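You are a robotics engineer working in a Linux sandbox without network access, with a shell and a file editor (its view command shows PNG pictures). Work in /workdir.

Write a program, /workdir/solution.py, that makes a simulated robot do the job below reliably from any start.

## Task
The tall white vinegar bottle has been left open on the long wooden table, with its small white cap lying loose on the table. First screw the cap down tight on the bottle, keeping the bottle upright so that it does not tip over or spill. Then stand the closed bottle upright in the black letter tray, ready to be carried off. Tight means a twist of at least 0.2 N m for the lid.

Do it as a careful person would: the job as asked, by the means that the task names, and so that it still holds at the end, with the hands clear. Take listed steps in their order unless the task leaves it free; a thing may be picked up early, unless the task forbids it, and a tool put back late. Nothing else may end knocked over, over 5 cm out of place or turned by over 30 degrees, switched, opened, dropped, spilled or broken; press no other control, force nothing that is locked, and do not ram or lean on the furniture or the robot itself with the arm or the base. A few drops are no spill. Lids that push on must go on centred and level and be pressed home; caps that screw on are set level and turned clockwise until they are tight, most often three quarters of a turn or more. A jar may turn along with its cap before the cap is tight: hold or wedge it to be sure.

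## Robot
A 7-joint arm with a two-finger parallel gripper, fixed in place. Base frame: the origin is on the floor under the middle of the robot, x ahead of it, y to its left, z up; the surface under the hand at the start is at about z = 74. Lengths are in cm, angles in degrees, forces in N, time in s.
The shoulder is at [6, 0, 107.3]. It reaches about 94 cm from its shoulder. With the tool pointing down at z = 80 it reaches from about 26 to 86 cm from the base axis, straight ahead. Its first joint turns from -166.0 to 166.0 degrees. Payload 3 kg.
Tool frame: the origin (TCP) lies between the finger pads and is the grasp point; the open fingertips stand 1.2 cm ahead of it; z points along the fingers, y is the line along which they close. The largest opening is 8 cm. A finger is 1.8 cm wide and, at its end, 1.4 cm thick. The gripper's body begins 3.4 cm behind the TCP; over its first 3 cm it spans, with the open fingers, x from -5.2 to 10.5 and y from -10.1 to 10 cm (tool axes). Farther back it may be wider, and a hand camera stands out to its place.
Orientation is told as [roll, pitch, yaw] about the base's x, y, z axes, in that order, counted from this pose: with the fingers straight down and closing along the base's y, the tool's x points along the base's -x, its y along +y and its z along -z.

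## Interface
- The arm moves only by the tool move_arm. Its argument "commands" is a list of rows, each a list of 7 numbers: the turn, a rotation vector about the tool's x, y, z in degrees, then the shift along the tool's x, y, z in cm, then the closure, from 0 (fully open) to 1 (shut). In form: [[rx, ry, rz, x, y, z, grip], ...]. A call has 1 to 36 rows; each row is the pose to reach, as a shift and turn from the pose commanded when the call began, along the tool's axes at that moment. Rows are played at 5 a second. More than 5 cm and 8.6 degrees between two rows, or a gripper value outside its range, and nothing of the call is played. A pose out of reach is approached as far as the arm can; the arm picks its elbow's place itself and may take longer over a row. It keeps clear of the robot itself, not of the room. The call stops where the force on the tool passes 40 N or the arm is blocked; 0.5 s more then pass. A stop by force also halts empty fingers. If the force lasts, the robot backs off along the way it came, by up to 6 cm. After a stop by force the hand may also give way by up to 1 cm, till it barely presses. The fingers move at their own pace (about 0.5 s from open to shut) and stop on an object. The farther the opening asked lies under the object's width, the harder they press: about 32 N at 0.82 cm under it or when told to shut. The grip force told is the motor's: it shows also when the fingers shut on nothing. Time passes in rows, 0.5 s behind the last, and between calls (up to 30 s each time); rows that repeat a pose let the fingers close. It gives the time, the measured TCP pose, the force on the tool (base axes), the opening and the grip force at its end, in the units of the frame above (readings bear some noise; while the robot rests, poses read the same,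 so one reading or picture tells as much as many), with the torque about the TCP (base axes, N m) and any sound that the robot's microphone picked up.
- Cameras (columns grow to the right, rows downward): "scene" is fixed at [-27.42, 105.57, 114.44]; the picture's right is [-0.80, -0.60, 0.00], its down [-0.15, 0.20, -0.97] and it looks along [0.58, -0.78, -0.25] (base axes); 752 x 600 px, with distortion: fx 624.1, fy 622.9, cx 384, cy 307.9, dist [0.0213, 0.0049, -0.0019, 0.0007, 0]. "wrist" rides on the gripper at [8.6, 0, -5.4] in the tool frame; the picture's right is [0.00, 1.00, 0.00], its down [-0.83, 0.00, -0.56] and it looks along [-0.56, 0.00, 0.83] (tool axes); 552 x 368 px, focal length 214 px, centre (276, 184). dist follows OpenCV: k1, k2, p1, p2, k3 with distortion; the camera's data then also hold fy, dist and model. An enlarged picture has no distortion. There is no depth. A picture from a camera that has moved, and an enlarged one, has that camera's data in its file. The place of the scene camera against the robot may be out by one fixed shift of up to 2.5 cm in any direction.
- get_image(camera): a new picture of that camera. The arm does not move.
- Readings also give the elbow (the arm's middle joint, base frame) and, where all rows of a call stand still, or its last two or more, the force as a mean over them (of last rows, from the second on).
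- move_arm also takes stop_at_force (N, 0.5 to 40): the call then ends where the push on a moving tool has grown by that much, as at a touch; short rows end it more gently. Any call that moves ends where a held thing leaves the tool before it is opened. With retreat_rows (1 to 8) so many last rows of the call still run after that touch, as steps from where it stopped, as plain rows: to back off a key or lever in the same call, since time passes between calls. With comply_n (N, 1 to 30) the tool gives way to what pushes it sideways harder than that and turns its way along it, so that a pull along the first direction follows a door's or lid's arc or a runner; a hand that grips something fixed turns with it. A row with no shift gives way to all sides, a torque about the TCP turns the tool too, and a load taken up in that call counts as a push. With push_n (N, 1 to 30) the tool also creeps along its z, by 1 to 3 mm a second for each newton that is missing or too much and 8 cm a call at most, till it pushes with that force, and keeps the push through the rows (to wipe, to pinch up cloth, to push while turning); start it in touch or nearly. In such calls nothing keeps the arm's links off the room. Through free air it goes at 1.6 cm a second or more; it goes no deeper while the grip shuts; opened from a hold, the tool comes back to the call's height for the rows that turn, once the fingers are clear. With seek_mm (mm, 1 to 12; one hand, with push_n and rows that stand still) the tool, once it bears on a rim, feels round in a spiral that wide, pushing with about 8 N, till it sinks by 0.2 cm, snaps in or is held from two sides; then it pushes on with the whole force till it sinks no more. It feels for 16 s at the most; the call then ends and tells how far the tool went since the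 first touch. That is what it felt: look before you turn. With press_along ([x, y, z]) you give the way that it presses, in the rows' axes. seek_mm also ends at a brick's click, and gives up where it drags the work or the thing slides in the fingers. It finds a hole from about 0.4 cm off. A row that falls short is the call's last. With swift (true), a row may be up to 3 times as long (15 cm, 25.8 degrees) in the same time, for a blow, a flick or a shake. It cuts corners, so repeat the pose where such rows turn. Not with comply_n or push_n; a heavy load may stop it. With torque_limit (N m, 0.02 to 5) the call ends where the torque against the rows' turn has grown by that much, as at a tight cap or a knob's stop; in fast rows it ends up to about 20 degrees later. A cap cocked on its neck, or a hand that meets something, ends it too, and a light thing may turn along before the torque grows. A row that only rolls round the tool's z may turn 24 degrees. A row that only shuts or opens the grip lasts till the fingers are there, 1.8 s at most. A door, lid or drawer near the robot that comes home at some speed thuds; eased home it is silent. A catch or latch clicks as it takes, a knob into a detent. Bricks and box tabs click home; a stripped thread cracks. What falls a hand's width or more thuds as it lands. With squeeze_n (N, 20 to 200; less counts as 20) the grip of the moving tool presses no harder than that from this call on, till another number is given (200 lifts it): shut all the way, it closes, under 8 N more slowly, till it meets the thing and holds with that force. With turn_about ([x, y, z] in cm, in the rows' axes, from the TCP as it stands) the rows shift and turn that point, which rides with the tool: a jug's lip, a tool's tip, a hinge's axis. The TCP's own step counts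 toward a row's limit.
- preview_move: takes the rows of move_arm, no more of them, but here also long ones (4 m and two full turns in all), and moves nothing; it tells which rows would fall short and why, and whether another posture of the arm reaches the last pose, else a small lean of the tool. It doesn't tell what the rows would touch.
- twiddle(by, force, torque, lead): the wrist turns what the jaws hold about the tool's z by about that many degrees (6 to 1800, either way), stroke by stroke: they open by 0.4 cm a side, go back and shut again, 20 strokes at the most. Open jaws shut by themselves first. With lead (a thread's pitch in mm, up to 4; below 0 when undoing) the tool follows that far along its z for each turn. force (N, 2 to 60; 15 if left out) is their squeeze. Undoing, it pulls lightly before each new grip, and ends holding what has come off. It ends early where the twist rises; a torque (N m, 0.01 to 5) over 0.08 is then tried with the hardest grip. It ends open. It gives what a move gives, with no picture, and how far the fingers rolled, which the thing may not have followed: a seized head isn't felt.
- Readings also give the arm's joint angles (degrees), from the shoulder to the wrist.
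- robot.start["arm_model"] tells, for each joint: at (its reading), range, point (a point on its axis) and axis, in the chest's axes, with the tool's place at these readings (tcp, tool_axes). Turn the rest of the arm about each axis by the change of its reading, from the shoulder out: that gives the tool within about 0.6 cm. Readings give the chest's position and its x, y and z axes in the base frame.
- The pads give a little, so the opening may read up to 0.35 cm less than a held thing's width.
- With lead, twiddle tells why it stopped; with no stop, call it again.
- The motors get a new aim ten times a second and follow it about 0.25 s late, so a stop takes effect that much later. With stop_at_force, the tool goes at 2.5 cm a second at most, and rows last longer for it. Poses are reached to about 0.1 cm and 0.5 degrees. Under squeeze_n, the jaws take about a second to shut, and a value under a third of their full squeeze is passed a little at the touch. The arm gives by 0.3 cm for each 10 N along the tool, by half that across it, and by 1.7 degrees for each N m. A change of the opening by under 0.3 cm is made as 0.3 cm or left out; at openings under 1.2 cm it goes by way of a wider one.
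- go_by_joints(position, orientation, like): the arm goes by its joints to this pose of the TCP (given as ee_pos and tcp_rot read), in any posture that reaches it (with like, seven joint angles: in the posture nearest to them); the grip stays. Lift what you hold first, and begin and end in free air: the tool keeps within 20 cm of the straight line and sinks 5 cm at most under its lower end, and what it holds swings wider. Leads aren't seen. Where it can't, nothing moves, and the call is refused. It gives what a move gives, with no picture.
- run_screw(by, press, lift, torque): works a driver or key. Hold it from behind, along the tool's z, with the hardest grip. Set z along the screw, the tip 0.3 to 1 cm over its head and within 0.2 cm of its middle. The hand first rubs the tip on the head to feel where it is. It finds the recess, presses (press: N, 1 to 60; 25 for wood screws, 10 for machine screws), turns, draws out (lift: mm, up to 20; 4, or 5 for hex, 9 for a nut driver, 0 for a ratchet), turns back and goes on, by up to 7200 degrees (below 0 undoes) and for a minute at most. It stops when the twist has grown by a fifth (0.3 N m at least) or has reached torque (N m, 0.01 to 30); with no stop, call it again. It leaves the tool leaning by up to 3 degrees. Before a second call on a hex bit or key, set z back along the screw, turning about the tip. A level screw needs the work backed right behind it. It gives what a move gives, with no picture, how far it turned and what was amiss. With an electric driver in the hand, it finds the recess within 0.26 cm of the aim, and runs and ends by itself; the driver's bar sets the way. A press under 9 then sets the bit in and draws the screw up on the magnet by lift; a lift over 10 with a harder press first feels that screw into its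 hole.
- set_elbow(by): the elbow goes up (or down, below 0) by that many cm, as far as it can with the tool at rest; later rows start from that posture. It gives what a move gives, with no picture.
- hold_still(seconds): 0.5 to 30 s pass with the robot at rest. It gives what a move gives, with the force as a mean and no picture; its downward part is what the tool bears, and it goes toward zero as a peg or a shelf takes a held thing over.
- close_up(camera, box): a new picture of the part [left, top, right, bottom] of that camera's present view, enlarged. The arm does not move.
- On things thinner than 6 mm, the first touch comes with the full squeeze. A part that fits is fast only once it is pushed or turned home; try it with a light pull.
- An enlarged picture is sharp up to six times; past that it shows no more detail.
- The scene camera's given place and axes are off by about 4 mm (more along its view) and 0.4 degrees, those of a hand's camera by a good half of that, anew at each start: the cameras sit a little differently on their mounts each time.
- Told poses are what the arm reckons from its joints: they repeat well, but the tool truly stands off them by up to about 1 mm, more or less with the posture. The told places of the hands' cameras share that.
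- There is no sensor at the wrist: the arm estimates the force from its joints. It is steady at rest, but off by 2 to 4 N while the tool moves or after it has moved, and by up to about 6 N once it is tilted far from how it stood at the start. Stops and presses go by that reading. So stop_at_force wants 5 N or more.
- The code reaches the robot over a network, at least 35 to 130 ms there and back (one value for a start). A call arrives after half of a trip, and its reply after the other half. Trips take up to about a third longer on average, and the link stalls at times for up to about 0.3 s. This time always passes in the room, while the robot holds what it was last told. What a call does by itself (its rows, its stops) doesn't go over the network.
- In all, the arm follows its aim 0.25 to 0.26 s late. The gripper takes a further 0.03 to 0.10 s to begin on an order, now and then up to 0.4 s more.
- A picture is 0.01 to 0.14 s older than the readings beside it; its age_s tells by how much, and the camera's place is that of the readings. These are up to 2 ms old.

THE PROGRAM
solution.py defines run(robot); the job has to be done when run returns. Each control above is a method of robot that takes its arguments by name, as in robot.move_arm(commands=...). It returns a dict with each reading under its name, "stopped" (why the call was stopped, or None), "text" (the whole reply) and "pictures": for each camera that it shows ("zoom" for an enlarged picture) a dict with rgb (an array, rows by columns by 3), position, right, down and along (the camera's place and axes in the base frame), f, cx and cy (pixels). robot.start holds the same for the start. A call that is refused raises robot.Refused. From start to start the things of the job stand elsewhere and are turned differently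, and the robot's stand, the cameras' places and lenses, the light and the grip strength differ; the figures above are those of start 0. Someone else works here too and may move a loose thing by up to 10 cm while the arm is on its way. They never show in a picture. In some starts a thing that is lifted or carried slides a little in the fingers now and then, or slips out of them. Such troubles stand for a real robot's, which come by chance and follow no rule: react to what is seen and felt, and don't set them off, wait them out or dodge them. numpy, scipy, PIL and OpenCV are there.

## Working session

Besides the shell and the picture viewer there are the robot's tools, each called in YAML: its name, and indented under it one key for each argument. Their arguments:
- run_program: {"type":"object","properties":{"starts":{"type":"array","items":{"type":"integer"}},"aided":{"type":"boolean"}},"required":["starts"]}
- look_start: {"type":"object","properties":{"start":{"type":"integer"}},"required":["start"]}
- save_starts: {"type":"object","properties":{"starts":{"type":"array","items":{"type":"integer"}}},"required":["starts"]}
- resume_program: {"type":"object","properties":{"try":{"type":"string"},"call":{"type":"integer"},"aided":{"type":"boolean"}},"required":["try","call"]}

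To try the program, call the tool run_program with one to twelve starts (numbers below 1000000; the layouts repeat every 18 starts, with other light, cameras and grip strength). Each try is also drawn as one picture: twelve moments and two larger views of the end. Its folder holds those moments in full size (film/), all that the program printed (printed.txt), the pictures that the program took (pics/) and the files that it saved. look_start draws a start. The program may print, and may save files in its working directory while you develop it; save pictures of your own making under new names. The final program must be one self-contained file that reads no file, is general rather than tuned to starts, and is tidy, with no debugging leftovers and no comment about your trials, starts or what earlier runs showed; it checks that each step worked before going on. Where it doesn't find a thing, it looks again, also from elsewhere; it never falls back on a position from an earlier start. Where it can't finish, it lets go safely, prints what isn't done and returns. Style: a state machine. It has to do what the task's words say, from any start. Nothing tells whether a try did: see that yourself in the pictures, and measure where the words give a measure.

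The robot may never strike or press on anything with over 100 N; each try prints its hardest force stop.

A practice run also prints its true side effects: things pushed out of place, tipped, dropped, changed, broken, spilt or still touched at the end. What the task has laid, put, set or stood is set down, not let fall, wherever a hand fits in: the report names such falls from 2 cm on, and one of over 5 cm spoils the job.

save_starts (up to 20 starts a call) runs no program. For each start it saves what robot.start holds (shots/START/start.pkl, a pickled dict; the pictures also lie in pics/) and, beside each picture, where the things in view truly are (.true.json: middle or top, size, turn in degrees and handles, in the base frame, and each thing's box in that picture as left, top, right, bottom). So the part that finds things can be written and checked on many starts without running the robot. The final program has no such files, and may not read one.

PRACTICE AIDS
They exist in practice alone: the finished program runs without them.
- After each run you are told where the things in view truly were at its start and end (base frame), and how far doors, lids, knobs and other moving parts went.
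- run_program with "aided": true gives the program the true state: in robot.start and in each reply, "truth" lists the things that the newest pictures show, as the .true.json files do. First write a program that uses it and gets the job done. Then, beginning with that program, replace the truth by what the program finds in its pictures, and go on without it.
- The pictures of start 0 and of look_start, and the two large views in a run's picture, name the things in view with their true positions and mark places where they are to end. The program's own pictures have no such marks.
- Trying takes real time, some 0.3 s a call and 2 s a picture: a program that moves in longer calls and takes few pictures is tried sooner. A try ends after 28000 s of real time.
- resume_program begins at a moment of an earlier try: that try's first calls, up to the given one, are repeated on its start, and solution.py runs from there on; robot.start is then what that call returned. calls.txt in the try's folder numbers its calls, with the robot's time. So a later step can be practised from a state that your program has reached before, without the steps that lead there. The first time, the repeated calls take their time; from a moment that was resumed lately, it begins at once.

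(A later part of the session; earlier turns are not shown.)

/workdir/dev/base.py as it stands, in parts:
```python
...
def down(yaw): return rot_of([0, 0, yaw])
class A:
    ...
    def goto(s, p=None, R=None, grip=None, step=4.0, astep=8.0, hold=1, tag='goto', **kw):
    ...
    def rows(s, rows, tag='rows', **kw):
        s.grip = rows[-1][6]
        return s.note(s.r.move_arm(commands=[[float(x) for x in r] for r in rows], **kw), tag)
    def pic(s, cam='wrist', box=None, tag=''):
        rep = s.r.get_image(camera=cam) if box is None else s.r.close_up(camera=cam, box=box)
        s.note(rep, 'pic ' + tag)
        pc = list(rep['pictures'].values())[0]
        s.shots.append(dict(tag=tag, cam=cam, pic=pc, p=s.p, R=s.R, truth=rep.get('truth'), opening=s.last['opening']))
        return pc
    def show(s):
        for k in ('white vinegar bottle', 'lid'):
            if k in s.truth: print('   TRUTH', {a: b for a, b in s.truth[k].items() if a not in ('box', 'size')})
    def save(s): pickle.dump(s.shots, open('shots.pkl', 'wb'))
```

```bash
cd /workdir; grep RES $(ls -d runs/* | tail -1)/printed.txt
```

```text
RES push [ 0.    0.   -0.02] [ 0.7  1.8 28.5]
RES 6 M 0.01 back -0.08 diff 0.09 [-0.2, 1.9, 29.4] [12.34 34.17 99.34] [-0.7, -0.2, 164.4] yaw -58.0 rel -43.0 [12.3, 34.2, 86.7] [12.3, 34.2, 98.9] 0
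RES 6 M 0.03 back -0.06 diff 0.09 [1.2, 2.7, 30.6] [12.36 34.18 99.31] [-0.9, -0.3, 158.8] yaw -58.0 rel -48.0 [12.3, 34.2, 86.7] [12.3, 34.2, 98.9] 0
RES 6 M -0.02 back -0.09 diff 0.07 [1.2, -0.7, 30.1] [12.36 34.18 99.28] [-0.7, -0.2, 153.5] yaw -58.0 rel -53.0 [12.3, 34.2, 86.6] [12.3, 34.2, 98.9] 0
RES 6 M 0.04 back 0.05 diff -0.01 [1.7, 0.1, 30.8] [12.36 34.18 99.26] [-0.7, -0.3, 148.0] yaw -58.0 rel -59.0 [12.3, 34.2, 86.6] [12.3, 34.2, 98.9] 0
RES 6 M -0.05 back -0.08 diff 0.03 [2.4, -1.8, 30.1] [12.33 34.16 99.26] [-0.8, -0.3, 142.9] yaw -58.0 rel -64.0 [12.3, 34.2, 86.6] [12.3, 34.2, 98.9] 0
RES 6 M 0.03 back -0.02 diff 0.05 [2.0, -2.4, 29.9] [12.32 34.16 99.22] [-0.8, -0.5, 137.4] yaw -58.0 rel -69.0 [12.3, 34.2, 86.6] [12.3, 34.2, 98.9] 0
RES 6 M 0.02 back -0.03 diff 0.05 [2.2, -1.3, 29.3] [12.34 34.15 99.17] [-0.4, -0.6, 132.0] yaw -58.0 rel -75.0 [12.3, 34.2, 86.6] [12.3, 34.2, 98.9] 0
RES 6 M 0.1 back 0.01 diff 0.09 [2.1, -0.9, 29.9] [12.34 34.15 99.16] [-0.4, -0.6, 126.6] yaw -58.0 rel -80.0 [12.3, 34.2, 86.6] [12.3, 34.2, 98.9] 0
RES 6 M 0.08 back -0.04 diff 0.12 [1.2, -0.4, 29.9] [12.33 34.15 99.15] [-0.4, -0.6, 121.1] yaw -58.0 rel -85.0 [12.3, 34.2, 86.6] [12.3, 34.2, 98.9] 0
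RES 6 M 0.08 back -0.14 diff 0.22 [0.8, -2.8, 29.2] [12.33 34.15 99.15] [-0.3, -0.6, 115.7] yaw -58.0 rel -91.0 [12.3, 34.2, 86.6] [12.3, 34.2, 98.9] 0
RES 6 M 0.15 back -0.01 diff 0.16 [-1.1, -3.7, 30.2] [12.32 34.14 99.13] [-0.1, -0.6, 110.4] yaw -58.0 rel -96.0 [12.3, 34.2, 86.6] [12.3, 34.2, 98.9] 0
RES 6 M 0.29 back 0.08 diff 0.21 [-0.1, -2.9, 27.2] [12.32 34.14 99.13] [-0.1, -0.6, 105.1] yaw -58.0 rel -101.0 [12.3, 34.2, 86.6] [12.3, 34.2, 98.9] 0
RES 6 M 0.36 back 0.06 diff 0.30 [-1.1, -2.6, 29.1] [12.31 34.13 99.12] [-0.1, -0.5, 99.8] yaw -58.0 rel -106.0 [12.3, 34.2, 86.6] [12.3, 34.2, 98.9] 0
RES 6 M 0.17 back 0.02 diff 0.15 [1.5, -2.9, 31.5] [12.34 34.15 99.12] [-0.1, -0.5, 94.3] yaw -63.0 rel -106.0 [12.3, 34.2, 86.7] [12.3, 34.2, 98.9] 0
RES 6 M 0.21 back -0.17 diff 0.38 [-1.8, -3.4, 29.6] [12.31 34.13 99.12] [-0.1, -0.7, 88.6] yaw -69.0 rel -105.0 [12.3, 34.2, 86.6] [12.3, 34.2, 98.9] 0
RES 6 M 0.34 back 0.09 diff 0.25 [-0.4, -4.0, 30.8] [12.32 34.15 99.12] [-0.1, -0.8, 83.3] yaw -74.0 rel -105.0 [12.3, 34.2, 86.6] [12.3, 34.2, 98.9] 0
RES 6 M 0.17 back -0.05 diff 0.22 [-0.3, -2.4, 31.0] [12.29 34.13 99.12] [0.0, -0.7, 78.1] yaw -79.0 rel -105.0 [12.3, 34.2, 86.7] [12.3, 34.2, 98.9] 0
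RES 6 M 0.19 back 0.04 diff 0.15 [2.6, -1.4, 29.8] [12.34 34.12 99.13] [0.1, -0.7, 72.5] yaw -83.0 rel -107.0 [12.4, 34.2, 86.6] [12.4, 34.2, 98.9] 0
RES 6 M 0.1 back -0.14 diff 0.24 [-1.7, -2.2, 30.3] [12.29 34.15 99.13] [0.1, -0.8, 67.1] yaw -89.0 rel -106.0 [12.3, 34.2, 86.7] [12.3, 34.2, 98.9] 0
RES 6 M 0.12 back -0.04 diff 0.16 [1.3, 0.7, 27.2] [12.34 34.12 99.13] [0.1, -0.8, 61.7] yaw -94.0 rel -106.0 [12.4, 34.2, 86.6] [12.4, 34.2, 98.9] 0
RES 30 M 0.12 back 0.0 diff 0.12 [2.4, -1.5, 30.5] [12.38 34.05 99.12] [0.2, -0.4, 32.4] yaw -120.0 rel -109.0 [12.4, 34.1, 86.6] [12.4, 34.1, 98.9] 0
RES 30 M 0.19 back -0.02 diff 0.21 [0.9, -1.8, 28.6] [12.37 34.06 99.11] [0.2, 0.0, 3.2] yaw -144.0 rel -114.0 [12.4, 34.1, 86.6] [12.4, 34.1, 98.8] 0
RES 30 M 0.33 back 0.08 diff 0.25 [2.3, -1.3, 31.3] [12.34 34.03 99.11] [0.1, 0.1, -26.4] yaw -173.0 rel -114.0 [12.4, 34.0, 86.6] [12.4, 34.0, 98.8] 0
RES 30 M 0.2 back 0.09 diff 0.11 [0.3, 1.3, 28.1] [12.36 34.04 99.11] [0.1, 0.3, -55.7] yaw 158.0 rel -114.0 [12.4, 34.0, 86.6] [12.4, 34.0, 98.8] 0
RES 30 M 0.13 back 0.03 diff 0.10 [1.7, -3.1, 31.7] [12.36 34.03 99.11] [0.0, 0.4, -73.3] yaw 141.0 rel -115.0 [12.4, 34.0, 86.6] [12.4, 34.0, 98.8] 0
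RES push [-0.01 -0.04  0.  ] [ 0.1  1.5 27.1]
RES 30 M 0.31 back 0.31 diff 0.00 [-2.9, -0.1, 30.1] [12.28 33.8  99.37] [-0.4, -0.2, 140.9] yaw 114.0 rel -115.0 [12.3, 33.8, 86.6] [12.3, 33.8, 98.8] 0
RES 30 M 0.37 back 0.37 diff 0.00 [1.4, -2.2, 32.1] [12.29 33.87 99.32] [-1.0, -0.4, 110.8] yaw 85.0 rel -115.0 [12.3, 33.9, 86.6] [12.3, 33.9, 98.8] 0
RES 30 M 0.1 back 0.1 diff 0.00 [1.3, -1.3, 30.5] [12.33 33.79 99.31] [-1.0, -0.6, 80.2] yaw 55.0 rel -114.0 [12.3, 33.8, 86.6] [12.3, 33.8, 98.8] 0
RES 30 M 0.11 back 0.11 diff 0.00 [0.5, -1.7, 27.7] [12.27 33.82 98.87] [0.0, -0.8, 50.9] yaw 33.0 rel -115.0 [12.2, 33.8, 86.6] [12.2, 33.8, 98.8] 0
RES 30 M 0.31 back 0.31 diff 0.00 [2.4, -2.2, 29.9] [12.32 33.75 98.81] [-0.2, -0.6, 20.9] yaw 3.0 rel -114.0 [12.3, 33.7, 86.6] [12.3, 33.7, 98.8] 0
RES 30 M 0.22 back 0.22 diff 0.00 [1.5, -1.1, 27.7] [12.38 33.69 98.79] [-0.2, -0.5, -9.2] yaw -27.0 rel -114.0 [12.3, 33.7, 86.6] [12.3, 33.7, 98.8] 0
RES 30 M 0.11 back 0.11 diff 0.00 [1.7, -5.1, 32.5] [12.26 33.59 98.8 ] [-0.3, -0.2, -39.5] yaw -57.0 rel -114.0 [12.2, 33.6, 86.7] [12.2, 33.6, 98.8] 0
RES 30 M 0.1 back 0.1 diff 0.00 [1.0, -3.0, 30.2] [12.31 33.69 98.81] [-0.2, 0.0, -69.6] yaw -87.0 rel -114.0 [12.3, 33.8, 86.6] [12.3, 33.8, 98.8] 0
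RES push [ 0.    0.   -0.01] [-1.8 -1.2 28.2]
RES 30 M 0.2 back 0.2 diff 0.00 [-2.6, -1.5, 30.8] [13.51 32.21 99.36] [-0.3, -0.2, 140.7] yaw 18.0 rel -114.0 [13.5, 32.2, 86.6] [13.5, 32.2, 98.8] 0
RES 30 M 0.07 back 0.07 diff 0.00 [1.0, -1.9, 27.4] [13.55 32.14 99.19] [-0.4, -0.3, 110.3] yaw -8.0 rel -114.0 [13.6, 32.1, 86.6] [13.6, 32.1, 98.8] 0
RES 30 M 0.34 back 0.34 diff 0.00 [0.6, -2.1, 32.0] [13.5  32.23 99.14] [-0.1, -0.4, 80.6] yaw -36.0 rel -115.0 [13.5, 32.2, 86.6] [13.5, 32.2, 98.8] 0
RES 30 M 0.12 back 0.12 diff 0.00 [0.0, 0.2, 30.9] [13.55 32.2  99.14] [0.1, -0.4, 50.7] yaw -66.0 rel -114.0 [13.5, 32.2, 86.6] [13.5, 32.2, 98.8] 0
RES 30 M 0.28 back 0.28 diff 0.00 [1.0, -2.3, 29.5] [13.52 32.18 99.14] [0.2, -0.3, 20.6] yaw -96.0 rel -114.0 [13.5, 32.2, 86.6] [13.5, 32.2, 98.8] 0
RES 30 M 0.19 back 0.19 diff 0.00 [0.9, -3.4, 28.3] [13.55 32.1  99.12] [0.2, -0.1, -9.7] yaw -126.0 rel -114.0 [13.5, 32.1, 86.6] [13.5, 32.1, 98.8] 0
RES 30 M 0.23 back 0.23 diff 0.00 [-0.3, -2.4, 30.9] [13.51 32.11 99.12] [0.2, -0.1, -39.3] yaw -155.0 rel -115.0 [13.5, 32.1, 86.6] [13.5, 32.1, 98.8] 0
RES 30 M 0.24 back 0.24 diff 0.00 [1.6, -2.1, 28.8] [13.51 32.07 99.12] [0.2, 0.2, -69.6] yaw 174.0 rel -114.0 [13.5, 32.1, 86.6] [13.5, 32.1, 98.8] 0
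```

```bash
cd /workdir; cat > dev/e6.py <<'EOF'
def lean(yaw, tilt): return down(yaw) @ Rot.from_euler('y', tilt, degrees=True).as_matrix()
def run(robot):
    a = A(robot)
    a.shots.append(dict(tag='scene', cam='scene', pic=robot.start['pictures']['scene'], p=a.p, R=a.R, truth=robot.start['truth'], opening=8))
    a.rows([[0, 0, 0, 0, 0, 0, 1]] * 4); print('RES grip', a.last['grip_force'], a.last['opening'])
    a.rows([[0, 0, 0, 0, 0, 0, 0]] * 3)
    sh = np.array([6, 0.0])
    for bearing in (25, 65):
        u = np.array([np.cos(np.radians(bearing)), np.sin(np.radians(bearing))])
        a.goto([*(sh + 38 * u), 124], lean(bearing, 20))
        a.pic(tag=f'over{bearing}'); a.show()
    b = np.array(a.truth['white vinegar bottle']['centre'])
    bearing = np.degrees(np.arctan2(b[1], b[0] - 6))
    def zoom(P, half, tag):
        C = a.p + a.R @ [8.6, 0, -5.4]; ax = a.R @ np.array([[0, 1, 0], [-0.8267, 0, -0.5626], [-0.5626, 0, 0.8267]]).T
        c = ax.T @ (np.array(P) - C); u, v = 276 + 214.5 * c[0] / c[2], 184 + 214.5 * c[1] / c[2]; h = max(31, 214.5 * half / c[2])
        a.pic('wrist', [int(max(0, u - 1.5 * h)), int(max(0, v - h)), int(min(552, u + 1.5 * h)), int(min(368, v + h))], tag)
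    a.goto([b[0], b[1], 112], down(bearing)); a.pic(tag='near'); a.show()
    b = np.array(a.truth['white vinegar bottle']['centre']); m = [b[0], b[1], 99.3]
    for dy, z, t in ((0, 110, 0), (0, 104.5, 0), (70, 104.5, 0), (150, 104.5, 0), (75, 106, -25)):
        a.goto([b[0], b[1], z], lean(bearing + dy, t)); zoom(m, 3.2, 'mouth')
        if dy == 70: a.pic('scene', tag='arm'); a.shots[-1]['q'] = a.last['joint angles']; a.shots[-1]['model'] = robot.start['arm_model']
    a.goto([b[0], b[1], 115], down(bearing))
    t = np.array(a.truth['outgoing tray']['centre']); bearing = np.degrees(np.arctan2(t[1], t[0] - 6))
    u = np.array([np.cos(np.radians(bearing)), np.sin(np.radians(bearing))])
    a.goto([*(t[:2] - 15 * u), 115], lean(bearing, 10)); a.pic(tag='tray'); a.show()
    a.save()
EOF
cat dev/base.py dev/e6.py > solution.py
```

```text
(no output)
```

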